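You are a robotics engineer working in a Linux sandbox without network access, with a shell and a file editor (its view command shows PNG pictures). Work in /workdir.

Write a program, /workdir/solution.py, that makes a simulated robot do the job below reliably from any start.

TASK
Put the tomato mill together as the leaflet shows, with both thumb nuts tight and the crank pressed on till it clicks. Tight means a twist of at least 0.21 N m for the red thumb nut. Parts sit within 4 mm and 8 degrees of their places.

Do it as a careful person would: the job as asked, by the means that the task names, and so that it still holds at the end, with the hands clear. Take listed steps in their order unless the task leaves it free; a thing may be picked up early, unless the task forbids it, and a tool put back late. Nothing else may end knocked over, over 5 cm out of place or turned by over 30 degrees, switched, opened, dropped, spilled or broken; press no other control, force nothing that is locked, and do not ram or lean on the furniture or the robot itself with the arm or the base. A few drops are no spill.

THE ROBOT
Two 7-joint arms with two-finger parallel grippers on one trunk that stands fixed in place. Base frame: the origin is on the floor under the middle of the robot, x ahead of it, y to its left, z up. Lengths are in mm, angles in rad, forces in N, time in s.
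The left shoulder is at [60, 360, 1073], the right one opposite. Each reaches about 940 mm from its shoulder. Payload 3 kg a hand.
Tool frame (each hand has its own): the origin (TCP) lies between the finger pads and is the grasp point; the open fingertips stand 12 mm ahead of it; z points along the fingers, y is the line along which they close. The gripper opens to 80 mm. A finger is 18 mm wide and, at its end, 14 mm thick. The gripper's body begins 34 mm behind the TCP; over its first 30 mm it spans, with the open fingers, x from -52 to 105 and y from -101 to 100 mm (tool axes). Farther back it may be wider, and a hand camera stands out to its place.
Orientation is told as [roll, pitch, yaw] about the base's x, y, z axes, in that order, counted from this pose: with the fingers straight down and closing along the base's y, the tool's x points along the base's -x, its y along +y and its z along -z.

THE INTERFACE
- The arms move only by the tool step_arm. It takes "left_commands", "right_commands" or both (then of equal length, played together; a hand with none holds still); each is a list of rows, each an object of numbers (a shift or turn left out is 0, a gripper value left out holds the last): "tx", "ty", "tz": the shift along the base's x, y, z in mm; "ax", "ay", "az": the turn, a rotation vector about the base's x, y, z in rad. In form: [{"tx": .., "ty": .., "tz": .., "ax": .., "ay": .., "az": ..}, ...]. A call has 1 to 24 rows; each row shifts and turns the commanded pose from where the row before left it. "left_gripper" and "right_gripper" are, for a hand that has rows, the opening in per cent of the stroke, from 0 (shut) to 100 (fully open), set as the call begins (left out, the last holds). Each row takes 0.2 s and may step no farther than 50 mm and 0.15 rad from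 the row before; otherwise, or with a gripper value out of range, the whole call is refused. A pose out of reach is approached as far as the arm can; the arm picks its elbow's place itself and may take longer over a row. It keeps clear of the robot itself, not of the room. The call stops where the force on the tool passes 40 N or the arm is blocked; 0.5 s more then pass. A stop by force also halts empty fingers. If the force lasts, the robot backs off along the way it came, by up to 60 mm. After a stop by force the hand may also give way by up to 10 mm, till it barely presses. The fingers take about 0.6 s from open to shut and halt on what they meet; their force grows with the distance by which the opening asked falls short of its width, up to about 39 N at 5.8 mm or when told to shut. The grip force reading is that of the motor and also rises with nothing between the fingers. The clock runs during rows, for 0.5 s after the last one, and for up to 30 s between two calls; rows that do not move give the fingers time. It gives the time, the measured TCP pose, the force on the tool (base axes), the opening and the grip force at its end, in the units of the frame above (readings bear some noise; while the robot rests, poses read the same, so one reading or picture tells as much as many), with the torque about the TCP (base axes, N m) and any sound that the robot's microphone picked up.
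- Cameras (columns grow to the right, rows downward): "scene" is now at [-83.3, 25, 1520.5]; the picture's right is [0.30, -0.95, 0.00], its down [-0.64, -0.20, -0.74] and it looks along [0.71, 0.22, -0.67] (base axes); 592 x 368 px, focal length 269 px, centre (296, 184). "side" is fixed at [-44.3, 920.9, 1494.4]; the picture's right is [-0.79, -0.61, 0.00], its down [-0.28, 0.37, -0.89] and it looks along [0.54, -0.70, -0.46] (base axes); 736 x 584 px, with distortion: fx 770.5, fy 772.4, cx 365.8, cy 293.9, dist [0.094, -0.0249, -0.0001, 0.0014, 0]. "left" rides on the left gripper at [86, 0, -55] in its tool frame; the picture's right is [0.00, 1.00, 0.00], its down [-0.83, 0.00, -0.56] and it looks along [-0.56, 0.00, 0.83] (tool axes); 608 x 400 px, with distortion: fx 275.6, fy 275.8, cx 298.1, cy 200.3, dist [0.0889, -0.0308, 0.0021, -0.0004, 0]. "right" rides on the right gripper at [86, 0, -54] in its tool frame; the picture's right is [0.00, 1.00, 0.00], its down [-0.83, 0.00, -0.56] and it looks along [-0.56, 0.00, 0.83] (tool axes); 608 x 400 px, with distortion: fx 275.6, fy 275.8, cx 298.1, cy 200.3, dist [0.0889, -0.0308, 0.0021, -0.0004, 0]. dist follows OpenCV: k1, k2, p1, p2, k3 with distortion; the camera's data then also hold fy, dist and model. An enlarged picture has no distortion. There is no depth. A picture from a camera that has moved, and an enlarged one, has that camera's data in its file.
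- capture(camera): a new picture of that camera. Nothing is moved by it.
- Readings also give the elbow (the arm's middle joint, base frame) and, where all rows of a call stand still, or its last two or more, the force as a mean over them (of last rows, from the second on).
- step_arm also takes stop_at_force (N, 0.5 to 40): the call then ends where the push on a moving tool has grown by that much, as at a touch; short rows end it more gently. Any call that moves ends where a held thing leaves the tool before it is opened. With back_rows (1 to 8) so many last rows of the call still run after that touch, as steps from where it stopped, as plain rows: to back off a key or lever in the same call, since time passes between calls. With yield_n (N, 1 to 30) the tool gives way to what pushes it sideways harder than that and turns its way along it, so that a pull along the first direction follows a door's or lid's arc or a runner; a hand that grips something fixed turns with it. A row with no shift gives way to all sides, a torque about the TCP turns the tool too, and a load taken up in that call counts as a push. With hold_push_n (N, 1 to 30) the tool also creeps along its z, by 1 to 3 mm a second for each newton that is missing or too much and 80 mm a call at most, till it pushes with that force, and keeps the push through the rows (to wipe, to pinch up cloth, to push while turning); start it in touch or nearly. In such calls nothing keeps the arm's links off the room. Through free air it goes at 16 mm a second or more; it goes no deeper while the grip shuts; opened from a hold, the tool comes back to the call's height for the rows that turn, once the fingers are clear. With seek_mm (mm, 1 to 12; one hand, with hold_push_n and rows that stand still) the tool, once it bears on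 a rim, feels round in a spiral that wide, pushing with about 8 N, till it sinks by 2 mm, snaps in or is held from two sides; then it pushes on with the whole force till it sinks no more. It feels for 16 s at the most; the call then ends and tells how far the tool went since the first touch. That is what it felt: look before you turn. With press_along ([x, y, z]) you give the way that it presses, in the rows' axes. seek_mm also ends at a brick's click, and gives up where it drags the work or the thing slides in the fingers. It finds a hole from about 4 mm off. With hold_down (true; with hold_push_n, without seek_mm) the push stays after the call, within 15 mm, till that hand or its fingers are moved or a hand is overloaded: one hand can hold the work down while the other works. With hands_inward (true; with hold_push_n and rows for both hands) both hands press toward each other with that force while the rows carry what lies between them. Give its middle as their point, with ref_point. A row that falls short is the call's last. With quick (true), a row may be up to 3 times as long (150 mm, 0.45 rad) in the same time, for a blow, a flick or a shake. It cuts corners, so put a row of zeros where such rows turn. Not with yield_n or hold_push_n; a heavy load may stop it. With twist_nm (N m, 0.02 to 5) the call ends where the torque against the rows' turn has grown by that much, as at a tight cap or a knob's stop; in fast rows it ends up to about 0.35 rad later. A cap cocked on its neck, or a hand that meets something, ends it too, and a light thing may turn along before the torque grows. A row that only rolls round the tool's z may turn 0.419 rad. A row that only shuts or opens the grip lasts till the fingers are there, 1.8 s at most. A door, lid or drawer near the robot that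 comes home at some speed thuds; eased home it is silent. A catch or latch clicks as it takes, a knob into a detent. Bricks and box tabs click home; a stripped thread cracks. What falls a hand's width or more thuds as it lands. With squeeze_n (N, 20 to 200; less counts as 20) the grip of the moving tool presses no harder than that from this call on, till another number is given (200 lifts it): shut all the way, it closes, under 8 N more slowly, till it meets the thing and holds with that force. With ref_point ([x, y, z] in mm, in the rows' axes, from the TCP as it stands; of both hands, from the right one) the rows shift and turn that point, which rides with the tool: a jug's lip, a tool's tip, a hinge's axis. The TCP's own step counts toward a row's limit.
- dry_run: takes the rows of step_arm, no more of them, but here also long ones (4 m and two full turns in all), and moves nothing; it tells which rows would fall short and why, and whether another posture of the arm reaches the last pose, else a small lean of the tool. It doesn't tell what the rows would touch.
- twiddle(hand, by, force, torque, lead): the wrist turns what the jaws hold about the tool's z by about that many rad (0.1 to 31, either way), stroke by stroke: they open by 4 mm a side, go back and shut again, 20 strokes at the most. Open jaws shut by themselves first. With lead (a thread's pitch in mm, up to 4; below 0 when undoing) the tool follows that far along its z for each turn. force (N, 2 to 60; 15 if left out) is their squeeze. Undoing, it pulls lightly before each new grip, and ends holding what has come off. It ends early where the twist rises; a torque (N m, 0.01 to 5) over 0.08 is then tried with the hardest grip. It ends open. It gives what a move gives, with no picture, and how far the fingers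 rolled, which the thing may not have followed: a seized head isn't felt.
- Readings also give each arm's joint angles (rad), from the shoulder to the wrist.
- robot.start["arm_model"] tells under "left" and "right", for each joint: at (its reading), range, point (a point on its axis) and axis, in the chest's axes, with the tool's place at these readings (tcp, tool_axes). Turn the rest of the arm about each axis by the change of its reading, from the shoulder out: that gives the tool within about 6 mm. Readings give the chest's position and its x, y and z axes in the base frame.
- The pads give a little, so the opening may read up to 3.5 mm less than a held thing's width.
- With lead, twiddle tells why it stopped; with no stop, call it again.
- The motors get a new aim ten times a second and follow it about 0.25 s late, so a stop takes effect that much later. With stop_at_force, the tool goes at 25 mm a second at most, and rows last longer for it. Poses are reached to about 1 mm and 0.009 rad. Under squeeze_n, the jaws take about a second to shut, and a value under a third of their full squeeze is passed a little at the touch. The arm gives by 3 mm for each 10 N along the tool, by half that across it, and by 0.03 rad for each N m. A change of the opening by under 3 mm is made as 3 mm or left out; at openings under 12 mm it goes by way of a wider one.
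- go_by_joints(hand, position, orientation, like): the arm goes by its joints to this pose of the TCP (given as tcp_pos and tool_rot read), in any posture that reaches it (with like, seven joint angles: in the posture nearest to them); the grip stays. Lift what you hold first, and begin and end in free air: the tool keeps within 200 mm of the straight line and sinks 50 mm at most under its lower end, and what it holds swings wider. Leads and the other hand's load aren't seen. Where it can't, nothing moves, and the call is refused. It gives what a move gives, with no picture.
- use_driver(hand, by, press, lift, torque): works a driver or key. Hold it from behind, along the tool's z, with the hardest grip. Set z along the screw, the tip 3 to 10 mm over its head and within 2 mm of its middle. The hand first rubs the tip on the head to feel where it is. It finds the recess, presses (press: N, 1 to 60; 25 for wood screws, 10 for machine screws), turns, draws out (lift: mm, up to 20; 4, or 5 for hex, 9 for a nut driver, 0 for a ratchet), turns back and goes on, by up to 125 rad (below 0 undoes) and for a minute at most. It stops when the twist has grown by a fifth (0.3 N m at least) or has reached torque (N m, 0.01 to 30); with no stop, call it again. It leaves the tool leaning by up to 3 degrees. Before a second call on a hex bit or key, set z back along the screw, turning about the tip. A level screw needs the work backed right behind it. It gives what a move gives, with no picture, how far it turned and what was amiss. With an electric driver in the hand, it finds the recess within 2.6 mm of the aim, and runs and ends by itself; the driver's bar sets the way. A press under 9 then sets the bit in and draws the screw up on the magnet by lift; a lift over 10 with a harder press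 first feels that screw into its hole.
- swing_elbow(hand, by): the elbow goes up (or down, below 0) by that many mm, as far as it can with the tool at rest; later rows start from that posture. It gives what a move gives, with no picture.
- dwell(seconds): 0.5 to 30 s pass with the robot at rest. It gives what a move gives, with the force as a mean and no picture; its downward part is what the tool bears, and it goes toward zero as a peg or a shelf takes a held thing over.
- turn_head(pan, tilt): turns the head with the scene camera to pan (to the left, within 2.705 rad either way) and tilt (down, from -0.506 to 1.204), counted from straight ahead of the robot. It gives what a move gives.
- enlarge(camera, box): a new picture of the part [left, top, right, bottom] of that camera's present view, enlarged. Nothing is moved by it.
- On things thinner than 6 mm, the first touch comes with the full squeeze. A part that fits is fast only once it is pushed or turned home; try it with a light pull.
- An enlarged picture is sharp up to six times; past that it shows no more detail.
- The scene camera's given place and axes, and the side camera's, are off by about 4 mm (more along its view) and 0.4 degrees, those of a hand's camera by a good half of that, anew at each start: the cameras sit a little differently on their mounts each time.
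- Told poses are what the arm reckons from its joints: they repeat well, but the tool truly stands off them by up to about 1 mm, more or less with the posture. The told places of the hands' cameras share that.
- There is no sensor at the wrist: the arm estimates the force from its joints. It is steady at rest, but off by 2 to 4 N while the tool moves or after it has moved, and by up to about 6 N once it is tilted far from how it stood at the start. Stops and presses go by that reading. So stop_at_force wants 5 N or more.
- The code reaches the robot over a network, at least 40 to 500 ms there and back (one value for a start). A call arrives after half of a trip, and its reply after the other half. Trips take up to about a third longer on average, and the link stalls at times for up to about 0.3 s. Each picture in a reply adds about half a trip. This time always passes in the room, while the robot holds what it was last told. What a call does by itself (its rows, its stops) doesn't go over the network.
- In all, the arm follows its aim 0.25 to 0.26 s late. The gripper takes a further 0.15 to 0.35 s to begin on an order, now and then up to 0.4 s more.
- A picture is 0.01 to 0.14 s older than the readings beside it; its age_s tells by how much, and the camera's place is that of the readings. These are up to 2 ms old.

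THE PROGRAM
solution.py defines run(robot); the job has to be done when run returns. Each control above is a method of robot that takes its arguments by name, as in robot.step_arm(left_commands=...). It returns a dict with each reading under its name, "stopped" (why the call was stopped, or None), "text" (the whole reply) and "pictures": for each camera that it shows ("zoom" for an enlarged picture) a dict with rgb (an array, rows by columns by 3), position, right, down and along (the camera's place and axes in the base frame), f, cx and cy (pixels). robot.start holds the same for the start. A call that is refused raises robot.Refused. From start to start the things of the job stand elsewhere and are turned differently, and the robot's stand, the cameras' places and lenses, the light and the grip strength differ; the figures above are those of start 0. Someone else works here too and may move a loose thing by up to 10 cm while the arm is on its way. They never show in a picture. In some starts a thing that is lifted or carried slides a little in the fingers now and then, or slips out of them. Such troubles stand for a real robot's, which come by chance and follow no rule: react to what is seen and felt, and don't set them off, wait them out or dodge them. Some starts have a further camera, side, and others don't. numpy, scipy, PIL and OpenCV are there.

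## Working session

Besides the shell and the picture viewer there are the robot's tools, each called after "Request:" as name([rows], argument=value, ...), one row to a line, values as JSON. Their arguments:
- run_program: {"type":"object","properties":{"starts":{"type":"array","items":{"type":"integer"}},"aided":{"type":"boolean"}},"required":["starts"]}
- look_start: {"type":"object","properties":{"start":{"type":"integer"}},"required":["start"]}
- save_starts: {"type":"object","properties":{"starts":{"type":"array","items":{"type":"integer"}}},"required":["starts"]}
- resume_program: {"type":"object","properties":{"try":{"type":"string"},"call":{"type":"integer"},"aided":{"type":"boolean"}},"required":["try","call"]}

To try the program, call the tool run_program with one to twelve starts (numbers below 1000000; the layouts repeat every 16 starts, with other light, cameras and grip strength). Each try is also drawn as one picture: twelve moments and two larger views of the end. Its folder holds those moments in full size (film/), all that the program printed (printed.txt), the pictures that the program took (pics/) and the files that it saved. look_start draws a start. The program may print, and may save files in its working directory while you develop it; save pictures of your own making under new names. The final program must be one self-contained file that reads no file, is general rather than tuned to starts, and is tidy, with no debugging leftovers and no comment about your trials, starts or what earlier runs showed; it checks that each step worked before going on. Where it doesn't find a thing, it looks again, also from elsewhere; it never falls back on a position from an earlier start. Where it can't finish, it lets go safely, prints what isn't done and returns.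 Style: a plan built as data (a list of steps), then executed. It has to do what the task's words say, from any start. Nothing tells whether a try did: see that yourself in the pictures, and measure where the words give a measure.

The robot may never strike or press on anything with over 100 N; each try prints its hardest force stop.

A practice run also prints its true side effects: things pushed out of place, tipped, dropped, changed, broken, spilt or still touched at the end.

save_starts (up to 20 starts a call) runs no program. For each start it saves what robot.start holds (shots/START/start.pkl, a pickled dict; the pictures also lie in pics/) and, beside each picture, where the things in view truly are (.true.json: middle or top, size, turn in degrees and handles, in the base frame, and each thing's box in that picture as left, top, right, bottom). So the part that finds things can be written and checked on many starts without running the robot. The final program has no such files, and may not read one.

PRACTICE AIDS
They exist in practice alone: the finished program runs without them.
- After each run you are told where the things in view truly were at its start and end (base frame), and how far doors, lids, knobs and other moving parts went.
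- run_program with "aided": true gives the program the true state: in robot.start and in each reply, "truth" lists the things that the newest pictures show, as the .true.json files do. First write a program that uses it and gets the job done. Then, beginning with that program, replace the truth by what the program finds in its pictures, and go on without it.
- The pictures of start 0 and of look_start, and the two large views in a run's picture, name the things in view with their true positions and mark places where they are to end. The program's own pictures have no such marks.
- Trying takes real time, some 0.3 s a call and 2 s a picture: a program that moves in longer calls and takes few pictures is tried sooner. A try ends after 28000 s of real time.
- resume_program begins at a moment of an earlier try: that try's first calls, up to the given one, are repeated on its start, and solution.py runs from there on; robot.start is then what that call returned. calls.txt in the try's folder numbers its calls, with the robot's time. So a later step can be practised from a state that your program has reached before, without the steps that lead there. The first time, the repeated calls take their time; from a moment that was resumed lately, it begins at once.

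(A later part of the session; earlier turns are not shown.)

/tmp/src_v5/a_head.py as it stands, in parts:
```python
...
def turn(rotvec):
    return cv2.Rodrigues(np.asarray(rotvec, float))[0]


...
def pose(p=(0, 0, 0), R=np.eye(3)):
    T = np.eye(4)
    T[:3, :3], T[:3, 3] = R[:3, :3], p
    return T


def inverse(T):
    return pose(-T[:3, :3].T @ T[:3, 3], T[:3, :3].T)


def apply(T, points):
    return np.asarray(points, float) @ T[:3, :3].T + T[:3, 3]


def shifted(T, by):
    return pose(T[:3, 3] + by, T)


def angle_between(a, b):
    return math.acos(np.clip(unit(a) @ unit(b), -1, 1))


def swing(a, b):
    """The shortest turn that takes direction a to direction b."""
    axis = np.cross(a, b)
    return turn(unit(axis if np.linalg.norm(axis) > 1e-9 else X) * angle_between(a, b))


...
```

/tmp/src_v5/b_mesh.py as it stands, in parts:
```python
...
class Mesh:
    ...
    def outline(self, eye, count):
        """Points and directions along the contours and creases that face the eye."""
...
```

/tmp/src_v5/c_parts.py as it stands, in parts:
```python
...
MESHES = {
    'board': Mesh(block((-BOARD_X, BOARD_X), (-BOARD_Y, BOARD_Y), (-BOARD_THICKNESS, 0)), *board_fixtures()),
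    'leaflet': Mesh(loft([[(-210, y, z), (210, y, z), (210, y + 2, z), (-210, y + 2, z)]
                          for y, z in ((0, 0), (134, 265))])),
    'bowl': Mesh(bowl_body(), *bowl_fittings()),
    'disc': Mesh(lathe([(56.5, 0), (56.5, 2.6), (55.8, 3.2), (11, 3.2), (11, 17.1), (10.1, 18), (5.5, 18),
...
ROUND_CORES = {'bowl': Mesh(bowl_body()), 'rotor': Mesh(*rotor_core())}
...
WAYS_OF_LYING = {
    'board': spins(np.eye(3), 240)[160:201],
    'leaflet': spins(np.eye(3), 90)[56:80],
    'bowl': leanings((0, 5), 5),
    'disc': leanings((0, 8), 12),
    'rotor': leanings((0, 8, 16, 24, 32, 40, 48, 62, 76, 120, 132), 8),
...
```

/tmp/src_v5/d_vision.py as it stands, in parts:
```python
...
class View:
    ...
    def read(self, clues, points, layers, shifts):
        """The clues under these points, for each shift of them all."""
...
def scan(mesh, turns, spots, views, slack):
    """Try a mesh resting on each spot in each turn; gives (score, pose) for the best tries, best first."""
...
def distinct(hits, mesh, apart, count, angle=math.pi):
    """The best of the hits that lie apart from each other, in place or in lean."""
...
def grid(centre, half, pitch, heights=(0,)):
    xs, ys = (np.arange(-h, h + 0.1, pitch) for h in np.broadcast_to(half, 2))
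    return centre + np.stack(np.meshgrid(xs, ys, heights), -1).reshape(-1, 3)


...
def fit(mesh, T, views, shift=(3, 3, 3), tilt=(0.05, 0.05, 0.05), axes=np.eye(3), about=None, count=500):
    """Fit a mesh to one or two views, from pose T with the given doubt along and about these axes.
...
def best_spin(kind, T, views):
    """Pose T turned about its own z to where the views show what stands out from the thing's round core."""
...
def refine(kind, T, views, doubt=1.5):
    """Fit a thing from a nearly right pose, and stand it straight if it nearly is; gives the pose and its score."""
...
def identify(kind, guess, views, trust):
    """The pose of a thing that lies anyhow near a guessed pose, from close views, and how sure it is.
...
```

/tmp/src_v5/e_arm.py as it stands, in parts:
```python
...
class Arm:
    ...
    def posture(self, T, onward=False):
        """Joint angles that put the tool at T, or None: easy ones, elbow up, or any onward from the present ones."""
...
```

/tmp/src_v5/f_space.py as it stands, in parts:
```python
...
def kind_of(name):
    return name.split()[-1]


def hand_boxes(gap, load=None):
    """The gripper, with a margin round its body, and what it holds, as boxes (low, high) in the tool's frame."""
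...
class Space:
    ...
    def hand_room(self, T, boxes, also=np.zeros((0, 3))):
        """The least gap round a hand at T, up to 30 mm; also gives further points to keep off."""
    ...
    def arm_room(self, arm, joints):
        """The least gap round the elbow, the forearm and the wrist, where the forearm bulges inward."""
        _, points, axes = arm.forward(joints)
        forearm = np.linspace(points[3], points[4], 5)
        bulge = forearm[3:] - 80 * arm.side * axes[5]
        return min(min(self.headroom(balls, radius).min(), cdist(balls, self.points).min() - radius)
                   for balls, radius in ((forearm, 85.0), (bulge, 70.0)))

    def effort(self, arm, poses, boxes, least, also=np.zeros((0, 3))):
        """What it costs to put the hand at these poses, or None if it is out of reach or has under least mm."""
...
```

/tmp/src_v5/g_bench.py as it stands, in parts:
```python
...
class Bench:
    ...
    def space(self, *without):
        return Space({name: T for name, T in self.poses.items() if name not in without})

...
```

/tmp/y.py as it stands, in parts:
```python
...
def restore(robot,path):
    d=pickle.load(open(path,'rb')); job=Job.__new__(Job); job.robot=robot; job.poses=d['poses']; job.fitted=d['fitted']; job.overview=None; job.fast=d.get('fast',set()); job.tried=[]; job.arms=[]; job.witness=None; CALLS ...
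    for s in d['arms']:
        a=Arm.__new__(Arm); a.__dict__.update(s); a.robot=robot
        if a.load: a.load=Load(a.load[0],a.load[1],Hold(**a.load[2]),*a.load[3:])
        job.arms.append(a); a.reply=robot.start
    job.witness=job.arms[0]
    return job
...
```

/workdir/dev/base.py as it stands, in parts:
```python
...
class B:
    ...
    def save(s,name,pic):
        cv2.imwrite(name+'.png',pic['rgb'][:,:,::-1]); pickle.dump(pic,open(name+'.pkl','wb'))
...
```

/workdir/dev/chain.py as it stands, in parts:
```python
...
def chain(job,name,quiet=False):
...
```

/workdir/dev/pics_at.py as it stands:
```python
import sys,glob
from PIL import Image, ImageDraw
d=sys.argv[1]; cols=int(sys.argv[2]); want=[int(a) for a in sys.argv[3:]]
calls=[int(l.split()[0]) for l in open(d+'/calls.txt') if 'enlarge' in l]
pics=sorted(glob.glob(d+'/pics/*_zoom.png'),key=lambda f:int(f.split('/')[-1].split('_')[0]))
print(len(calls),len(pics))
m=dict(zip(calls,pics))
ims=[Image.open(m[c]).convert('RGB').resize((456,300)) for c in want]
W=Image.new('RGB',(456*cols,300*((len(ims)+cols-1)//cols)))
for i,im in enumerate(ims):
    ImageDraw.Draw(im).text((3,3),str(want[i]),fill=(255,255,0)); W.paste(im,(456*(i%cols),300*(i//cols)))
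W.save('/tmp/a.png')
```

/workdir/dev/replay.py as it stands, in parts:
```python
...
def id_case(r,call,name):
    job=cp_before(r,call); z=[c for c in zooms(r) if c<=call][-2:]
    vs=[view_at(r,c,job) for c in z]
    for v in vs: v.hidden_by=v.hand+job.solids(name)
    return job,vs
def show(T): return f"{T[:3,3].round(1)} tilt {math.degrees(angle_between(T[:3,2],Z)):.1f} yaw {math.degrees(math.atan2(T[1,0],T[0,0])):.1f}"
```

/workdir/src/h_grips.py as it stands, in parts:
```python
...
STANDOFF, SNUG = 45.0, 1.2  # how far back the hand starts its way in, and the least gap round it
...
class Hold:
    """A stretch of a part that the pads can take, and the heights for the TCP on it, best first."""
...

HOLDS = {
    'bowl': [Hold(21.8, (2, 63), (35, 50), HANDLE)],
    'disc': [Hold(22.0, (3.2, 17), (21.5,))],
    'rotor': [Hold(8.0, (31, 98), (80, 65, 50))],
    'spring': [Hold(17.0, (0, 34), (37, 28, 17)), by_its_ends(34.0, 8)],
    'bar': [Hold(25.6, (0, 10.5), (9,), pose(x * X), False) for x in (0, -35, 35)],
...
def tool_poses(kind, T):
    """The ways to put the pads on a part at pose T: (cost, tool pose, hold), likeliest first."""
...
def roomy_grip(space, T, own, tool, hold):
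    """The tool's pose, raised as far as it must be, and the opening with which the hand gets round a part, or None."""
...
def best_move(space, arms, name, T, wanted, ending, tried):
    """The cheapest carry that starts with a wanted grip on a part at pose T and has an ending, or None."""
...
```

```bash
cd /workdir; grep -A40 "STEP rotor" runs/067_start395/log.txt | cut -c1-200 | grep -v "mark " | head -26; ls runs/067_start395/cp_* | head -8; grep -E "MOVE crank" runs/067_start464/log.txt | cut -c1-160; for c in $(grep "did not get" runs/067_start464/log.txt | sed 's/^\[\([0-9]*\)\].*/\1/'); do awk -v c=$c '$1>=c-3 && $1<=c' runs/067_start464/all.txt | cut -c1-230; done; grep -E "MOVE first" runs/067_start464/log.txt | cut -c1-160; python3 dev/pics_at.py runs/067_start395 2 $(grep enlarge runs/067_start395/calls.txt | tail -5 | awk '{print $1}' | head -4); cat dev/why.py; sed -n '/^def rotor_core/,/^def bar_solids/p' src/c_parts.py
```

```text
[222] STEP rotor
[229]   id 0.75 rotor [673.2 361.6 741.2] tilt 23.1 yaw 85.1
[229] MOVE rotor left c0.4 ask 0 [702. 348. 815.] lean 23u yaw -25 -> FIT [521. -32. 901.] lean 0 yaw 157 1.3s
[236]   id 0.79 bowl [520.4 -32.6 754.4] tilt 0.1 yaw -91.1
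[248]    TOP disc [520.38 -32.   834.3 ] d [0.13 0.24 1.33]
[254]    confirm 0.77 n1 d [ 0.02  0.18 -0.09] r [-0.07 -0.01  0.02]
[261]    * go_by_joints [] left [684.3, 232.0, 1047.5] F [-0.4, -1.5, 0.5] M [0.11, 0.13, -0.32] gap 0.0 {'stopped': 'the held thing left the tool; the commanded pose is now the measured one', 'heard'
[262] SETBACK Setback('the rotor has slipped out')
[269]   id 0.80 bowl [520.7 -32.4 754.5] tilt 0.1 yaw -91.1
[269] STEP rotor
[319]   id 0.26 rotor [797.2  24.2 758.7] tilt 33.8 yaw 115.7
[326]   id 0.25 rotor [271.  306.1 785.5] tilt 119.0 yaw -157.6
[333]   id 0.12 rotor [571.7 213.3 733.1] tilt 23.7 yaw -80.8
[346]   id 0.22 rotor [517.8 -93.6 777.2] tilt 27.6 yaw 79.9
[352]   id 0.27 rotor [499.  -88.9 788.4] tilt 32.9 yaw 60.1
[358]   id 0.23 rotor [525.4 -34.4 818.4] tilt 1.9 yaw -84.7
[409]   id 0.24 rotor [795.2  22.  762.5] tilt 30.7 yaw 142.8
[417]   id 0.12 rotor [560.9 206.4 735.7] tilt 22.9 yaw 151.3
[423]   id 0.15 rotor [555.  388.2 736.3] tilt 32.4 yaw 60.1
[475]   id 0.28 rotor [796.4  24.  760.5] tilt 36.3 yaw 115.5
[483]   id 0.15 rotor [540.2 371.3 734.5] tilt 24.4 yaw 79.3
[489]   id 0.14 rotor [573.1 212.9 733.3] tilt 26.9 yaw -38.2
[541]   id 0.29 rotor [795.7  22.3 761.2] tilt 36.3 yaw 113.5
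[549]   id 0.15 rotor [552.  386.6 734.6] tilt 26.0 yaw 68.4
[557]   id 0.75 rotor [768.7  19.5 788. ] tilt 116.7 yaw -95.4
[557] NO MOVE rotor 5.9s
runs/067_start395/cp_173_disc.pkl
runs/067_start395/cp_215_disc.pkl
runs/067_start395/cp_222_rotor.pkl
runs/067_start395/cp_269_rotor.pkl
runs/067_start395/cp_564_rotor.pkl
runs/067_start395/cp_577_rotor.pkl
runs/067_start395/cp_590_rotor.pkl
runs/067_start395/cp_603_rotor.pkl
[737] MOVE crank right c6.1 ask 60 [ 609. -232.  771.] lean 22d yaw -176 -> relay t10 [ 652. -293.  791.] lean 50u yaw 120 1.0s
[762] MOVE crank right c2.3 ask 0 [ 595. -321.  770.] lean 0 yaw 27 -> FIT [720.   0. 921.] lean 0 yaw -18 0.3s
552 step_arm left 4 [  0.    0.  123.6] {} [717.4, 114.8, 973.4] [-0.003, 0.015, 1.698] F [-1.6, 1.2, 1.0] gap 40.3 elbow [373.9, 442.8, 1104.0] None 
553 step_arm left 3 [  0.    0.  113.6] {} [717.3, 117.1, 990.6] [-0.002, 0.016, 1.707] F [-0.4, 1.0, 0.2] gap 40.3 elbow [374.0, 441.1, 1110.9] None 
554 step_arm left 24 [-129.3 -140.4  -34.3] {} [717.4, 116.9, 1006.4] [-0.003, 0.017, 1.716] F [-0.3, 0.3, 0.7] gap 40.3 elbow [376.0, 435.9, 1103.1] None 
555 step_arm left 23 [49.1 51.9 90. ] {} [766.1, 169.1, 1097.4] [-0.115, 0.307, -2.25] F [-0.1, 2.1, 1.6] gap 40.3 elbow [365.1, 368.9, 1189.0] None 
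[473] MOVE first nut right c4.6 ask 5 [ 683. -175.  770.] lean 5d yaw 90 -> relay t0 [590. 142. 771.] lean 5d yaw -30 7.0s
[501] MOVE first nut left c0.2 ask 0 [592. 143. 770.] lean 0 yaw -30 -> FIT [721. 109. 909.] lean 0 yaw -113 0.6s
265 265
import sys; sys.path.insert(0,'/workdir/dev')
from cases import *
from collections import Counter
for k in eval(sys.argv[1]):
    job,name=case(k); T=job.poses[name]; kind=kind_of(name); sp=job.space(name); own=apply(T,MESHES[kind].cloud); c=Counter(); bowl=job.space(*[n for n in job.poses if n not in('board','bowl')])
    for cost,first,hold in tool_poses(kind,T):
        h=[i for i,x in enumerate(HOLDS[kind]) if x is hold][0]
        g=roomy_grip(sp,T,own,first,hold)
        if not g:
            c[h,'room' if not roomy_grip(bowl,T,own,first,hold) else 'room(others)']+=1; continue
        _,tool,op=g; way=[tool@pose(-b*Z) for b in (0,12,25,STANDOFF)]
        for a in job.arms:
            q=a.posture(tool)
            if q is None: c[h,a.name,'reach']+=1
            elif min(sp.hand_room(w,hand_boxes(op),own) for w in way)<SNUG: c[h,a.name,'way']+=1
            elif sp.arm_room(a,q)<0: c[h,a.name,'arm']+=1
            elif sp.effort(a,way,hand_boxes(op),SNUG,own) is None: c[h,a.name,'effort']+=1
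            else: c[h,a.name,'GOOD']+=1
    print(k,name,T[:3,3].round(0),'bowl',job.poses['bowl'][:2,3].round(0),dict(c))
def rotor_core():
    return [lathe([(3, 0), (3.9, 1), (3.9, 13)], sides=16),
            lathe([(13, 13), (13, 30), (12, 31)], sides=24),
            lathe([(4, 31), (4, ROTOR_LENGTH - 0.9), (3.1, ROTOR_LENGTH)], sides=20)]


def rotor_blade():
    section = ((12.6, 0), (12.6, 2.1), (51, 2.1), (51, 0))
    return loft([[(r * math.cos(a), r * math.sin(a), z + up) for r, up in section]
                 for a, z in zip(np.linspace(0, 5.79, 13), np.linspace(-0.5, 27.3, 13))])


def crank_solids():
    hub = [(10.9, 0), (10.9, 14.2), (10, 15.1), (10.9, 16), (10.9, 19), (9.9, 20),
           (0.01, 20), (0.01, 15), (4.3, 15), (4.3, 0.9), (5.2, 0)]
    knob = [(6.4, 4.5), (9.7, 15), (12, 27), (12.6, 36), (12.3, 41), (10.7, 43.8), (8, 45)]
    return [lathe(hub, hollow=True), block((8, 71.3), (-7.5, 7.5), (0.1, 4.5)), lathe(knob, pose(63 * X), RED)]


def bar_solids():
```

View /tmp/a.png

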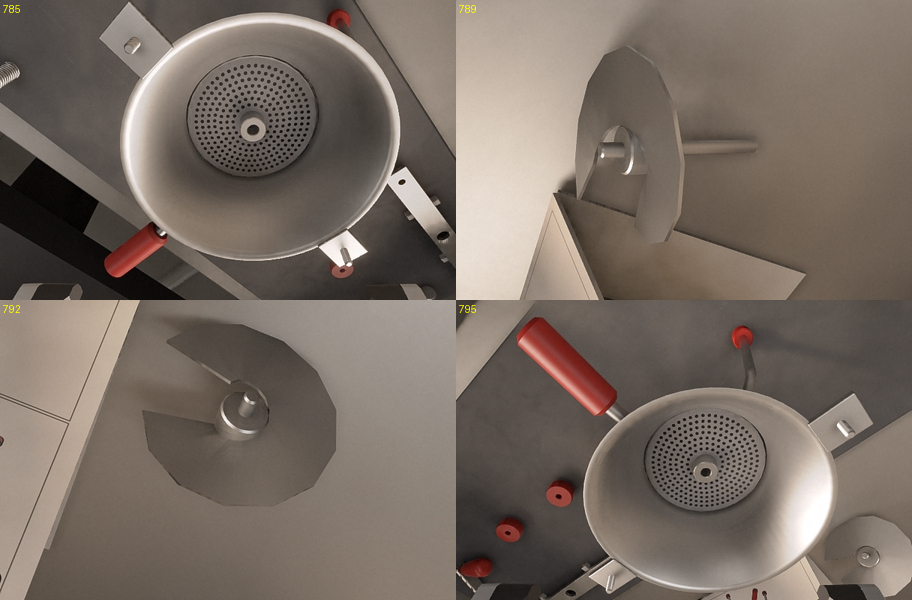

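```bash
cd /workdir && cat > /tmp/why2.py <<'E'
import sys; sys.path.insert(0,'/workdir/dev')
from chain import *
from collections import Counter
def why(job,name):
    T=job.poses[name]; kind=kind_of(name); sp=job.space(name); own=apply(T,MESHES[kind].cloud); c=Counter(); bowl=job.space(*[n for n in job.poses if n not in('board','bowl')])
    for cost,first,hold in tool_poses(kind,T):
        h=[i for i,x in enumerate(HOLDS[kind]) if x is hold][0]
        g=roomy_grip(sp,T,own,first,hold)
        if not g:
            c[h,'room' if not roomy_grip(bowl,T,own,first,hold) else 'room(others)']+=1; continue
        _,tool,op=g; way=[tool@pose(-b*Z) for b in (0,12,25,STANDOFF)]
        for a in job.arms:
            q=a.posture(tool)
            if q is None: c[h,a.name,'reach']+=1
            elif min(sp.hand_room(w,hand_boxes(op),own) for w in way)<SNUG: c[h,a.name,'way']+=1
            elif sp.arm_room(a,q)<0: c[h,a.name,'arm']+=1
            elif sp.effort(a,way,hand_boxes(op),SNUG,own) is None: c[h,a.name,'effort']+=1
            else: c[h,a.name,'GOOD']+=1
    print(name,T[:3,3].round(0),T[:3,2].round(2),'leaflet',job.poses['leaflet'][:3,3].round(0),dict(c))
if __name__=='__main__':
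    job=restore('/workdir/runs/067_start395/cp_577_rotor.pkl'); why(job,'rotor')
    HOLDS['rotor'].append(Hold(7.8,(0,13),(3,)))
    why(job,'rotor'); print('\n'.join(chain(job,'rotor')))
E
timeout 500 python3 -u /tmp/why2.py
```

```text
rotor [769.  19. 788.] [ 0.89  0.09 -0.45] leaflet [ 741. -258.  741.] {(0, 'room'): 778, (0, 'left', 'reach'): 49, (0, 'right', 'reach'): 49, (0, 'room(others)'): 7}
rotor [769.  19. 788.] [ 0.89  0.09 -0.45] leaflet [ 741. -258.  741.] {(0, 'room'): 778, (0, 'left', 'reach'): 49, (0, 'right', 'reach'): 49, (1, 'room'): 276, (0, 'room(others)'): 7, (1, 'left', 'arm'): 2, (1, 'right', 'arm'): 1, (1, 'right', 'reach'): 1}
no slide
```

```bash
cd /workdir && cat src/d_vision.py | sed -n '/^def scan/,$p'; cat dev/replay.py; ls runs/067_start395/o0*rotor* | head
```

```text
def scan(mesh, turns, spots, views, slack):
    """Try a mesh resting on each spot in each turn; gives (score, pose) for the best tries, best first."""
    centre = spots.mean(0)
    stacks = [v.clues(slack, centre) for v in views]
    found = []
    for R in turns:
        lift = max(-(mesh.verts @ R[2]).min(), 0.0)
        T = pose(centre - flat(R @ mesh.middle) + lift * Z, R)
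        probes = [v.probes(mesh, T) for v in views]
        shifts = spots - centre
        for stride, keep in ((7, max(50, len(spots) // 25)), (1, 12)):
            scores = sum(v.read(stack, points[::stride], layers[::stride], shifts) @ weights[::stride]
                         for v, stack, (points, layers, weights) in zip(views, stacks, probes)) / len(views)
            best = np.argsort(-scores)[:keep]
            shifts, scores = shifts[best], scores[best]
        found += [(float(score), shifted(T, shift)) for score, shift in zip(scores, shifts)]
    return sorted(found, key=lambda hit: -hit[0])


def distinct(hits, mesh, apart, count, angle=math.pi):
    """The best of the hits that lie apart from each other, in place or in lean."""
    kept = []
    for score, T in hits:
        if len(kept) < count and all(np.linalg.norm(apply(T, mesh.middle) - apply(K, mesh.middle)) > apart
                                     or angle_between(T[:3, 2], K[:3, 2]) > angle for _, K in kept):
            kept.append((score, T))
    return kept


def grid(centre, half, pitch, heights=(0,)):
    xs, ys = (np.arange(-h, h + 0.1, pitch) for h in np.broadcast_to(half, 2))
    return centre + np.stack(np.meshgrid(xs, ys, heights), -1).reshape(-1, 3)


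def nudged(T, step, about):
    """Pose T turned by step[3:] about a point and shifted by step[:3]."""
    R = turn(step[3:])
    return pose(about + step[:3] + R @ (T[:3, 3] - about), R @ T[:3, :3])


def edge_terms(view, mesh, T, about, reach, count):
    """Edge profiles across the outline, and how a nudge of the pose moves each point along them."""
    points, pixels, normals, weights = view.outline(mesh, T, count)
    if len(points) < 5:
        return None
    pull = np.stack([np.einsum('ij,ij->i', view.project(points + 0.1 * d)[0] - pixels, normals) * 10
                     for d in (X, Y, Z)], 1)
    span = max(3.0, reach * np.linalg.norm(pull, axis=1).mean())
    blur = 1.0 if span < 14 else 2.0
    offsets = np.linspace(-span, span, 2 * int(min(span / 0.5 / blur, 40)) + 1)
    return dict(jac=np.c_[pull, np.cross(points - about, pull)], offsets=offsets, weights=weights, blur=blur,
                strength=view.edge_strength(pixels, normals, offsets, blur))


def settle(terms, stiffness, rest, step, widths):
    """Slide the outline onto the nearest strong edges, looking ever more narrowly."""
    for width in widths:
        A, b = stiffness.copy(), stiffness @ rest
        for t in terms:
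            sigma = max(width * t['offsets'][-1], 0.9 * t['blur'])
            miss = t['offsets'] - (t['jac'] @ step)[:, None]
            vote = t['strength'] * np.exp(-0.5 * (miss / sigma) ** 2)
            total = vote.sum(1)
            trust = t['weights'] * total / (total + 0.4 / (t['offsets'][1] - t['offsets'][0])) / (2 * sigma) ** 2
            A += t['jac'].T @ (t['jac'] * trust[:, None])
            b += t['jac'].T @ (trust * (vote @ t['offsets']) / (total + 1e-9))
        step = np.linalg.solve(A, b)
    return step


def support(terms, steps, slack=1.0):
    """The share of the outline that lies on edges after each of these nudges."""
    got, total = np.zeros(len(steps)), 1e-9
    for t in terms:
        pitch, n = t['offsets'][1] - t['offsets'][0], len(t['offsets'])
        wide = ndimage.maximum_filter1d(t['strength'], 2 * int(round(slack / pitch)) + 1, axis=1)
        k = np.rint(t['jac'] @ steps.T / pitch).astype(int) + n // 2
        got += t['weights'] @ (np.take_along_axis(wide, k.clip(0, n - 1), 1) * ((k >= 0) & (k < n)))
        total += t['weights'].sum()
    return got / total


def fit(mesh, T, views, shift=(3, 3, 3), tilt=(0.05, 0.05, 0.05), axes=np.eye(3), about=None, count=500):
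    """Fit a mesh to one or two views, from pose T with the given doubt along and about these axes.

    Two lines of sight may miss each other a little. Gives the pose and the share of its outline that is borne out."""
    doubt = np.r_[shift, tilt, 0.4].astype(float)
    frame = block_diag(axes[:3, :3], axes[:3, :3], 1)
    stiffness = frame @ np.diag(doubt ** -2) @ frame.T
    pivot = mesh.middle if about is None else np.asarray(about, float)
    between = unit(np.cross(apply(T, pivot) - views[0].eye, views[-1].eye - views[0].eye))
    start, skew, random = T, 0.0, np.random.default_rng(0)
    reach = min(2 * max(shift) + max(tilt) * mesh.radius, 14.0)
    for stage, share in enumerate((1.0, 0.45, 0.2, 0.0)):
        centre, terms = apply(T, pivot), []
        for view, side in zip(views, (between, -between)):
            t = edge_terms(view, mesh, shifted(T, skew * side), centre, reach * share, count)
            terms += [{**t, 'jac': np.c_[t['jac'], t['jac'][:, :3] @ side]}] if t else []
        if not terms:
            return T, 0.0
        if not share:
            break
        rest = np.r_[apply(start, pivot) - centre, rotvec(start[:3, :3] @ T[:3, :3].T), -skew]
        nudges = np.zeros((1, 7))
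        for spread in (1.0, 0.45, 0.2)[:3 - stage]:
            noise = random.normal(size=(500, 7)) * doubt * spread * share @ frame.T
            nudges = np.r_[nudges, nudges[random.integers(len(nudges), size=500)] + noise]
            slack = max(1.0, 0.12 * spread * terms[0]['offsets'][-1])
            nudges = nudges[np.argsort(-support(terms, nudges, slack))[:5]]
        steps = np.array([settle(terms, stiffness, rest, s, (0.1, 0.06, 0.03, 0.02, 0.0, 0.0))
                          for s in np.r_[nudges[:3], np.zeros((1, 7))]])
        cost = np.einsum('ij,jk,ik->i', steps - rest, stiffness, steps - rest)
        step = steps[np.argmax(support(terms, steps) - 0.002 * cost)]
        T, skew = nudged(T, step[:6], centre), skew + step[6]
    seen = sum(len(t['weights']) for t in terms)
    return T, float(support(terms, np.zeros((1, 7)))[0]) * min(1.0, seen / (0.12 * count))


def paint_agrees(mesh, T, views):
    """How much of a mesh looks as its paint should, from 0 to 1; as glare may spoil a view, the best one counts."""
    def agreement(view):
        points, paints = view.patches(mesh, T, 200, view.hidden_by)
        pixels, depths = view.project(points)
        shares = [1.0]
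        for paint in set(paints):
            u, v = np.rint(pixels[view.inside(pixels) & (paints == paint)]).astype(int).T
            if len(u) > 12:
                shares.append(view.looks(paint, view.focal / depths.mean())[v, u].mean() / (0.7 if paint else 0.9))
        return min(shares)

    return max(map(agreement, views))


def best_spin(kind, T, views):
    """Pose T turned about its own z to where the views show what stands out from the thing's round core."""
    def merit(R):
        total = 0.0
        for view, clues in zip(views, stacks):
            points, layers, weights = view.probes(TRIMMINGS[kind], T @ pose(R=R))
            seen = ~view.covered(points, [(ROUND_CORES[kind], T)])
            total += view.read(clues, points[seen], layers[seen], np.zeros((1, 3)))[0] @ weights[seen]
        return total

    stacks = [view.clues(3.0, T[:3, 3]) for view in views]
    return T @ pose(R=max(spins(np.eye(3), 120), key=merit))


def refine(kind, T, views, doubt=1.5):
    """Fit a thing from a nearly right pose, and stand it straight if it nearly is; gives the pose and its score."""
    mesh = MESHES[kind]
    swivel = min(0.15, 3 * doubt / mesh.radius)
    tilt = (0.01, 0.05, swivel) if kind == 'bar' else (swivel,) * 3
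    T, sure = fit(mesh, T, views, (doubt,) * 3, tilt, T, (0, 0, mesh.middle[2]))
    if kind not in ROUND_CORES and angle_between(T[:3, 2], Z) < min(0.1, 2 / mesh.radius):
        T = nudged(T, np.r_[0, 0, 0, rotvec(swing(T[:3, 2], Z))], apply(T, mesh.middle))
        T, sure = fit(mesh, T, views, (0.7,) * 3, (1e-4, 1e-4, swivel / 3))
    return T, sure * paint_agrees(mesh, T, views)


def identify(kind, guess, views, trust):
    """The pose of a thing that lies anyhow near a guessed pose, from close views, and how sure it is.

    Any other pose has to be surer than the guessed one by trust."""
    mesh = MESHES[kind]
    core = ROUND_CORES.get(kind, mesh)
    under = np.r_[apply(guess, core.middle)[:2], min(guess[2, 3], apply(guess, core.verts)[:, 2].min())]
    spots = grid(under, 18, 2.4, np.arange(-18, 19, 3))
    hits = distinct(scan(core, WAYS_OF_LYING[kind], spots, views, 1.8), core, 5, 5, 0.25)
    if core is mesh:
        tries = [refine(kind, T, views) for _, T in hits]
    else:
        T = max((fit(core, T, views, (1.5,) * 3, (0.06,) * 3) for _, T in hits), key=lambda t: t[1])[0]
        T = refine(kind, best_spin(kind, T, views), views)[0]
        tries = [refine(kind, T, views)]
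    expected, best = refine(kind, guess, views), max(tries, key=lambda t: t[1])
    return best if best[1] > expected[1] + trust * (expected[1] > SURE) else expected


def fit_camera(mount, T, views, finger_views):
    """Fit the camera's place on the hand together with the bowl's pose, to views of the bowl and of the fingers."""
    bowl, fingers = MESHES['bowl'], Mesh(*finger_solids(STROKE))
    stiffness = np.diag(np.array([5] * 3 + [0.05] * 3 + [1.5] * 3 + [0.006] * 3, float) ** -2)
    for reach in (4.0, 2.5, 1.5, 0.0):
        terms, centre = [], apply(T, bowl.middle)
        for view in views + finger_views:
            view.camera, on_bowl = view.tool @ mount, view in views
            thing = (bowl, T, centre, reach) if on_bowl else (fingers, view.tool, centre, reach / 8)
            t = edge_terms(view, *thing, 1200 if on_bowl else 500)
            if t:
                pull, R = t['jac'][:, :3], view.tool[:3, :3]
                moment = t['jac'][:, 3:] + np.cross(centre - view.tool[:3, 3], pull)
                terms.append({**t, 'jac': np.c_[t['jac'] * on_bowl, -pull @ R, -moment @ R]})
        step = settle(terms, stiffness, np.zeros(12), np.zeros(12), (0.4, 0.3, 0.2, 0.15, 0.1, 0.05, 0.0, 0.0, 0.0))
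        T, mount = nudged(T, step[:6], centre), nudged(mount, step[6:], np.zeros(3))
    return mount, T


exec(open('/workdir/dev/lib.py').read())
import re
def rundir(r): return glob.glob(f'/workdir/runs/{r}')[0]
def cp_before(r,call):
    cps=sorted((int(f.split('/')[-1].split('_')[1]),f) for f in glob.glob(rundir(r)+'/cp_*.pkl'))
    return restore(([f for n,f in cps if n<=call] or [cps[0][1]])[-1])
def zoommap(r):
    pics=sorted(int(f.split('/')[-1][:-10]) for f in glob.glob(rundir(r)+'/pics/*_zoom.json'))
    calls=[int(l.split()[0]) for l in open(rundir(r)+'/calls.txt') if l.strip().endswith('enlarge')]
    return dict(zip(calls,pics))
def zooms(r): return sorted(zoommap(r))
def view_at(r,call,job=None,arm=None):
    d=rundir(r); job=job or cp_before(r,call)
    n=zoommap(r)[call]; p=json.load(open(f'{d}/pics/{n:03d}_zoom.json')); p['rgb']=cv2.imread(f'{d}/pics/{n:03d}_zoom.png')[:,:,::-1]
    rd=[eval(l.split(' ',1)[1]) for l in open(d+'/dw.txt') if int(l.split()[0])==call-1][0]
    a=min(job.arms,key=lambda a:np.linalg.norm(np.array(p['position'])-rd[a.name][0]))
    pos,rot,gap=rd[a.name]; tool=pose(pos,Rotation.from_euler('xyz',rot).as_matrix()@DOWN)
    v=View(p,tool,a.mount,[(Mesh(*finger_solids(gap)),tool)]); v.arm=a; v.call=call
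    return v
def id_case(r,call,name):
    job=cp_before(r,call); z=[c for c in zooms(r) if c<=call][-2:]
    vs=[view_at(r,c,job) for c in z]
    for v in vs: v.hidden_by=v.hand+job.solids(name)
    return job,vs
def show(T): return f"{T[:3,3].round(1)} tilt {math.degrees(angle_between(T[:3,2],Z)):.1f} yaw {math.degrees(math.atan2(T[1,0],T[0,0])):.1f}"
runs/067_start395/o0149_0_id_rotor.jpg
runs/067_start395/o0319_9_id_rotor.jpg
runs/067_start395/o0326_10_id_rotor.jpg
runs/067_start395/o0333_11_id_rotor.jpg
runs/067_start395/o0346_12_id_rotor.jpg
runs/067_start395/o0352_13_id_rotor.jpg
runs/067_start395/o0358_14_id_rotor.jpg
runs/067_start395/o0409_15_id_rotor.jpg
runs/067_start395/o0417_16_id_rotor.jpg
runs/067_start395/o0423_17_id_rotor.jpg
```

```bash
cd /workdir && python3 - <<'E'
from PIL import Image
import glob
fs=[glob.glob(f'runs/067_start395/o{c:04d}_*_id_rotor.jpg')[0] for c in (319,409)]
ims=[Image.open(f) for f in fs]
W=Image.new('RGB',(ims[0].width,800))
for i,im in enumerate(ims): W.paste(im,(0,400*i))
W.save('/tmp/a.png')
E
cat > /tmp/idt.py <<'E'
exec(open('/workdir/dev/replay.py').read())
r='067_start395'
true=restore('/workdir/runs/067_start395/cp_577_rotor.pkl').poses['rotor']; core=ROUND_CORES['rotor']
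print('true',show(true),apply(true,core.middle), apply(true,core.verts)[:,2].min())
for call in (319,409,475,541):
    job,vs=id_case(r,call,'rotor')
    print(call,'refine from truth',refine('rotor',true,vs)[1],'core',fit(core,true,vs,(1.5,)*3,(0.06,)*3)[1],[len(v.outline(core,true,300)[0]) for v in vs])
    T,s=identify('rotor',true,vs,0.0); print('   from truth',show(T),s)
    under=np.r_[apply(true,core.middle)[:2],apply(true,core.verts)[:,2].min()]
    hits=distinct(scan(core,WAYS_OF_LYING['rotor'],grid(under,18,2.4,np.arange(-18,19,3)),vs,1.8),core,5,5,0.25)
    for sc,T in hits: print('     hit %.2f'%sc,show(T),'fit %.2f'%fit(core,T,vs,(1.5,)*3,(0.06,)*3)[1])
E
timeout 500 python3 -u /tmp/idt.py
```

```text
true [768.9  19.2 787.6] tilt 116.8 yaw -95.5 [812.88  23.61 765.31] 739.8416371097323
319 refine from truth 0.7273945498411607 core 0.399555054779138 [253, 265]
   from truth [768.8  19.4 788. ] tilt 116.7 yaw -95.5 0.7281716072102952
     hit 0.30 [767.7  20.  793.5] tilt 132.0 yaw 180.0 fit 0.34
     hit 0.29 [768.4  17.9 790.5] tilt 132.0 yaw -169.1 fit 0.33
     hit 0.29 [769.4  17.9 789.4] tilt 120.0 yaw -170.8 fit 0.40
     hit 0.28 [768.8  20.  786.4] tilt 120.0 yaw 180.0 fit 0.40
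     hit 0.27 [766.   17.9 796.5] tilt 132.0 yaw -169.1 fit 0.32
409 refine from truth 0.7657287145125083 core 0.3885352301381004 [251, 266]
   from truth [768.8  19.3 787.9] tilt 116.7 yaw -95.5 0.7657287145125083
     hit 0.31 [767.7  20.  790.5] tilt 132.0 yaw 180.0 fit 0.36
     hit 0.28 [766.   22.2 793.5] tilt 132.0 yaw 169.1 fit 0.35
     hit 0.28 [769.4  17.9 789.4] tilt 120.0 yaw -170.8 fit 0.39
     hit 0.28 [768.4  17.9 793.5] tilt 132.0 yaw -169.1 fit 0.28
     hit 0.27 [765.3  20.  796.5] tilt 132.0 yaw 180.0 fit 0.35
475 refine from truth 0.7484889331413334 core 0.4146910675078388 [253, 265]
   from truth [769.1  19.5 787.3] tilt 116.8 yaw -95.5 0.7484889331413334
     hit 0.32 [770.1  20.  790.5] tilt 132.0 yaw 180.0 fit 0.36
     hit 0.32 [768.4  17.9 790.5] tilt 132.0 yaw -169.1 fit 0.36
     hit 0.31 [769.4  17.9 786.4] tilt 120.0 yaw -170.8 fit 0.42
     hit 0.30 [766.   17.9 796.5] tilt 132.0 yaw -169.1 fit 0.30
     hit 0.29 [768.4  22.2 790.5] tilt 132.0 yaw 169.1 fit 0.32
541 refine from truth 0.7322166824381954 core 0.4020825845939004 [255, 264]
   from truth [768.8  19.2 787.7] tilt 116.8 yaw -95.5 0.7322166824381954
     hit 0.31 [767.7  20.  790.5] tilt 132.0 yaw 180.0 fit 0.36
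     hit 0.29 [769.4  17.9 789.4] tilt 120.0 yaw -170.8 fit 0.40
     hit 0.29 [768.4  17.9 793.5] tilt 132.0 yaw -169.1 fit 0.33
     hit 0.27 [768.4  19.8 790.5] tilt 132.0 yaw 169.1 fit 0.34
     hit 0.27 [768.8  20.  786.4] tilt 120.0 yaw 180.0 fit 0.40
```

View /tmp/a.png

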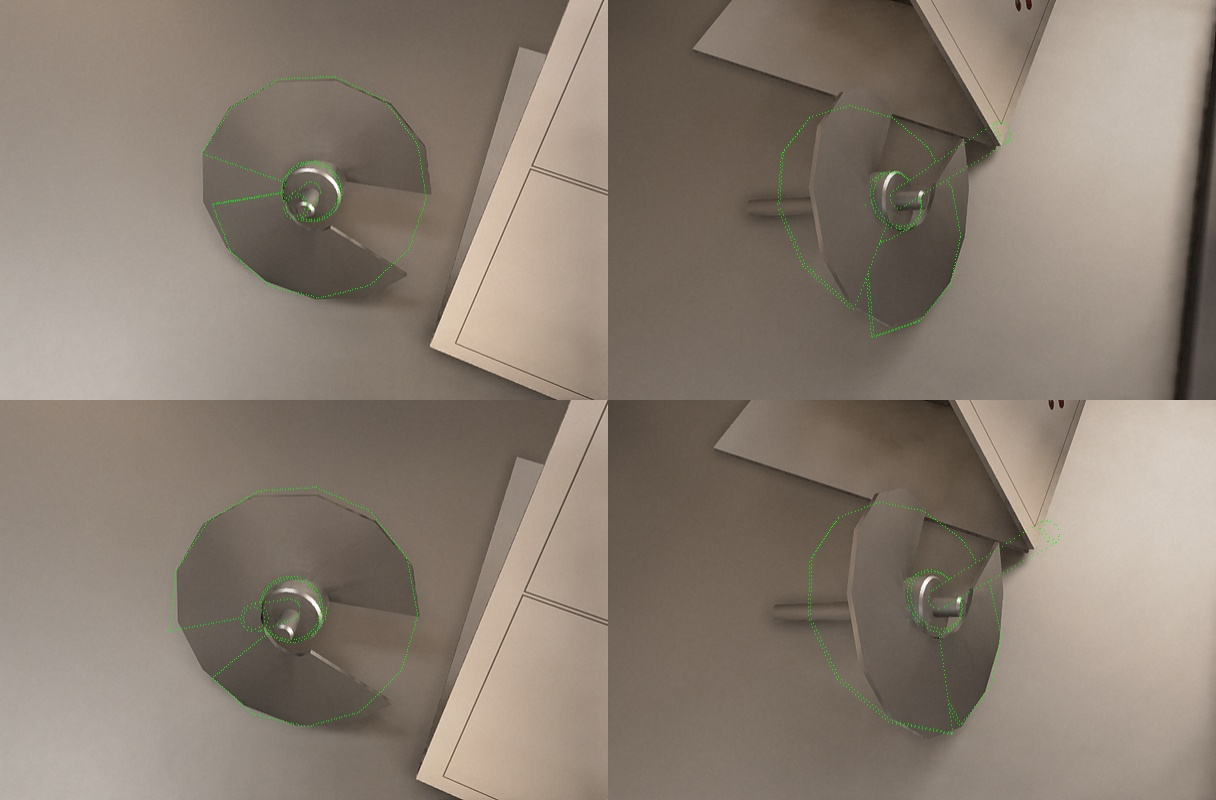

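```bash
cd /workdir && grep -n -A4 "^ROUND_CORES" src/c_parts.py; python3 - <<'E'
p='src/d_vision.py'; s=open(p).read()
s=s.replace('''    spots = grid(under, 18, 2.4, np.arange(-18, 19, 3))
''','''    reach = 45 if kind == 'rotor' and not trust else 18  # from afar, the rotor's two ends look much alike
    spots = grid(under, reach, 2.4, np.arange(-18, 19, 3))
''')
open(p,'w').write(s)
p='src/c_parts.py'; s=open(p).read()
s=s.replace('''                 for a, z in zip(np.linspace(0, 5.79, 13), np.linspace(-0.5, 27.3, 13))])''','''                 for a, z in BLADE_CORNERS])''')
s=s.replace('''def rotor_blade():''','''BLADE_CORNERS = np.linspace((0, -0.5), (5.79, 27.3), 13)  # angle round the shaft and height


def rotor_blade():''')
open(p,'w').write(s)
p='src/h_grips.py'; s=open(p).read()
s=s.replace('''HOLDS = {
''','''def by_its_blade(angle, z):
    """The hold on the two faces of the rotor's blade, at its rim."""
    R = turn(Z * angle) @ turn(X * 0.11) @ np.c_[Y, Z, X]
    return Hold(2.1, (-14, 2), (0,), pose((47 * math.cos(angle), 47 * math.sin(angle), z + 1), R), False)


HOLDS = {
''')
s=s.replace('''    'rotor': [Hold(8.0, (31, 98), (80, 65, 50))],
''','''    'rotor': [Hold(8.0, (31, 98), (80, 65, 50)),
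              *(by_its_blade(*facet) for facet in (BLADE_CORNERS[:-1:2] + BLADE_CORNERS[1::2]) / 2)],
''')
open(p,'w').write(s)
E
cat > /tmp/idt.py <<'E'
exec(open('/workdir/dev/replay.py').read())
r='067_start395'
for call,(p,t,y) in {319:((797.2,24.2,758.7),33.8,0),409:((795.2,22,762.5),30.7,0),475:((796.4,24,760.5),36.3,0),541:((795.7,22.3,761.2),36.3,0)}.items():
    job,vs=id_case(r,call,'rotor'); t0=time.process_time()
    g=pose((p[0],p[1],751),turn(Z*-0.6)@turn(Y*-math.radians(t)))
    for trust in (0.1,0.0):
        t0=time.process_time(); T,s=identify('rotor',g,vs,trust); print(call,trust,show(T),round(s,2),round(time.process_time()-t0,1))
E
timeout 300 python3 -u /tmp/idt.py &
sed -i "/HOLDS\['rotor'\].append/d; s/; why(job,'rotor')$//" /tmp/why2.py; timeout 300 python3 -u /tmp/why2.py; wait
```

```text
94:ROUND_CORES = {'bowl': Mesh(bowl_body()), 'rotor': Mesh(*rotor_core())}
95-TRIMMINGS = {'bowl': Mesh(*bowl_fittings()), 'rotor': Mesh(rotor_blade())}
96-
97-
98-def spins(R, count):
319 0.1 [795.9  23.  761.2] tilt 35.8 yaw 114.9 0.28 2.9
319 0.0 [795.7  23.2 762. ] tilt 37.0 yaw 114.3 0.28 4.5
409 0.1 [795.5  22.9 761.1] tilt 36.2 yaw 114.5 0.26 2.9
rotor [769.  19. 788.] [ 0.89  0.09 -0.45] leaflet [ 741. -258.  741.] {(0, 'room'): 778, (0, 'left', 'reach'): 49, (0, 'right', 'reach'): 49, (0, 'room(others)'): 7, (1, 'room'): 38, (2, 'room'): 38, (3, 'room'): 34, (4, 'left', 'reach'): 21, (4, 'right', 'reach'): 21, (4, 'room(others)'): 3, (4, 'room'): 10, (5, 'left', 'reach'): 24, (5, 'right', 'reach'): 24, (5, 'room(others)'): 12, (6, 'room(others)'): 29, (6, 'left', 'reach'): 5, (6, 'right', 'reach'): 5, (6, 'room'): 4}
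409 0.0 [795.5  22.8 762. ] tilt 32.1 yaw 141.2 0.24 4.6
475 0.1 [790.1  20.7 752.7] tilt 20.0 yaw -161.9 0.17 2.7
475 0.0 [799.3  21.  753.5] tilt 30.4 yaw 70.3 0.24 4.5
541 0.1 [796.1  23.4 760.5] tilt 36.8 yaw 112.7 0.28 2.8
no slide
541 0.0 [768.8  19.2 787.7] tilt 116.8 yaw -95.5 0.73 4.2
```

```bash
cd /workdir && cat > dev/toppled.py <<'E'
"""toppled rotors at random places: is there a first grip, with and without the blade hold?"""
import sys; sys.path.insert(0,'/workdir/dev')
from chain import *
from scipy.spatial import ConvexHull
rng=np.random.default_rng(int(sys.argv[1])); m=MESHES['rotor']; H=list(HOLDS['rotor'])
hull=ConvexHull(m.verts); com=np.array([0,0,24.]); downs=[]
for eq,s in zip(hull.equations,hull.simplices):
    n=eq[:3]; p=com-(n@com+eq[3])*n; A=m.verts[s]; w=np.linalg.lstsq(np.c_[A,np.ones(3)].T,np.r_[p,1],rcond=None)[0]
    if w.min()>0 and n[2]>0: downs.append(n)
print([round(math.degrees(angle_between(-n,Z))) for n in downs])
runs=sorted(glob.glob('/workdir/runs/06[5-7]_*')); n=0
while n<int(sys.argv[2]):
    r=runs[rng.integers(len(runs))]; cp=sorted((int(f.split('/')[-1].split('_')[1]),f) for f in glob.glob(r+'/cp_*_rotor.pkl'))[0][1]; job=restore(cp)
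    a,b=job.poses['rotor'][:3,3],job.poses['bowl'][:3,3]; p=a+(b-a)*rng.uniform(0,0.6)+np.r_[rng.normal(size=2)*90,0]
    R=turn(Z*rng.uniform(0,6.28))@swing(-downs[rng.integers(len(downs))],Z); T=pose(p-R@m.middle,R)
    loc=apply(inverse(job.poses['board']),apply(T,m.verts)); on=(np.abs(loc[:,0])<440)&(np.abs(loc[:,1])<160)
    if loc[:,1].min()<-195: continue
    T=shifted(T,Z*(-(loc[:,2]+14*~on).min()))
    if cdist(apply(T,m.cloud)[::5],job.space('rotor').things).min()<3: continue
    n+=1; job.poses['rotor']=T; res=[]
    for holds in (H[:1],H):
        HOLDS['rotor']=holds; t=time.process_time()
        mv=best_move(job.space('rotor'),job.arms,'rotor',T,lambda l:True,lambda a,l:(0,None),[]); res.append(mv is not None)
        if mv: break
    print(n,r[-3:],apply(T,m.middle)[:2].round(0),T[:3,2].round(1),'r %.0f'%np.hypot(*(apply(T,m.middle)-b)[:2]),res)
E
timeout 500 python3 -u dev/toppled.py 1 80 > /tmp/top.txt 2>&1 &
cat > /tmp/idt2.py <<'E'
exec(open('/workdir/dev/replay.py').read())
r='067_start395'; core=ROUND_CORES['rotor']
for call,(p,t,y) in {319:((797.2,24.2,758.7),33.8,0),409:((795.2,22,762.5),30.7,0),475:((796.4,24,760.5),36.3,0),541:((795.7,22.3,761.2),36.3,0)}.items():
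    job,vs=id_case(r,call,'rotor')
    g=pose((p[0],p[1],751),turn(Z*-0.6)@turn(Y*-math.radians(t)))
    under=np.r_[apply(g,core.middle)[:2],751]
    for reach in (18,45):
        hits=scan(core,WAYS_OF_LYING['rotor'],grid(under,reach,2.4,np.arange(-18,19,3)),vs,1.8)
        out=[]
        for grp in (False,True):
            hs=distinct([h for h in hits if (h[1][2,2]<0)==grp],core,5,5,0.25)
            T,s=max((fit(core,T,vs,(1.5,)*3,(0.06,)*3) for _,T in hs),key=lambda t:t[1])
            T=refine('rotor',best_spin('rotor',T,vs),vs)[0]; T,s2=refine('rotor',T,vs); out.append(f'{hs[0][0]:.2f} {s:.2f} {s2:.2f} {show(T)}')
        print(call,reach,out)
E
timeout 300 python3 -u /tmp/idt2.py; wait; head -1 /tmp/top.txt; grep -c "\[True\]" /tmp/top.txt; grep False /tmp/top.txt
```

```text
319 18 ['0.30 0.32 0.28 [794.9  18.3 761.3] tilt 36.8 yaw 133.0', '0.18 0.22 0.21 [757.8  12.7 818.8] tilt 128.7 yaw 73.5']
319 45 ['0.34 0.35 0.28 [795.7  23.9 761.9] tilt 38.2 yaw 112.5', '0.28 0.40 0.73 [768.8  19.4 788. ] tilt 116.7 yaw -95.5']
409 18 ['0.31 0.32 0.24 [796.2  21.8 757. ] tilt 29.7 yaw 146.7', '0.20 0.22 0.20 [764.3  13.5 802.6] tilt 140.7 yaw 141.5']
409 45 ['0.31 0.31 0.24 [796.1  21.5 757.5] tilt 29.1 yaw 147.5', '0.26 0.40 0.77 [768.8  19.3 787.9] tilt 116.7 yaw -95.5']
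475 18 ['0.29 0.31 0.21 [784.6   8.5 762.4] tilt 28.4 yaw 48.8', '0.19 0.21 0.20 [752.7  12.  812.8] tilt 128.2 yaw 97.6']
475 45 ['0.34 0.33 0.28 [795.3  23.7 761.5] tilt 35.7 yaw 138.1', '0.28 0.42 0.75 [769.1  19.5 787.3] tilt 116.8 yaw -95.5']
541 18 ['0.31 0.33 0.28 [796.3  17.4 759.5] tilt 36.8 yaw 108.4', '0.19 0.23 0.19 [763.3  12.2 800.4] tilt 127.3 yaw 139.6']
541 45 ['0.35 0.35 0.28 [796.   23.4 760.7] tilt 37.0 yaw 112.8', '0.29 0.41 0.73 [768.8  19.2 787.7] tilt 116.8 yaw -95.5']
[117, 116, 123, 116, 122, 118, 119, 121, 121, 120, 118, 117, 180]
54
10 396 [430.  39.] [ 0.8  0.4 -0.4] r 100 [False, True]
17 392 [684. 151.] [-0.7 -0.4 -0.5] r 155 [False, True]
19 377 [609. 219.] [ 0. -0. -1.] r 219 [False, False]
30 391 [613. 130.] [-0.  -0.9 -0.5] r 150 [False, True]
38 396 [736. 117.] [ 0.  0. -1.] r 225 [False, False]
40 398 [724.  20.] [-0.9 -0.  -0.5] r 110 [False, True]
44 389 [597. 202.] [ 0.  0. -1.] r 286 [False, False]
46 397 [592. 132.] [ 0.8 -0.4 -0.5] r 153 [False, True]
48 395 [583. 124.] [-0.8  0.2 -0.5] r 168 [False, True]
49 387 [693. 154.] [-0.  -0.9 -0.5] r 206 [False, True]
51 386 [605. 130.] [ 0.1 -0.9 -0.5] r 152 [False, True]
52 464 [724. 130.] [-0.  -0.9 -0.5] r 130 [False, False]
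57 385 [796. 129.] [ 0.  0. -1.] r 189 [False, False]
63 393 [519. 209.] [-0.  0. -1.] r 191 [False, False]
69 383 [861. 341.] [ 0.6  0.6 -0.5] r 455 [False, True]
```

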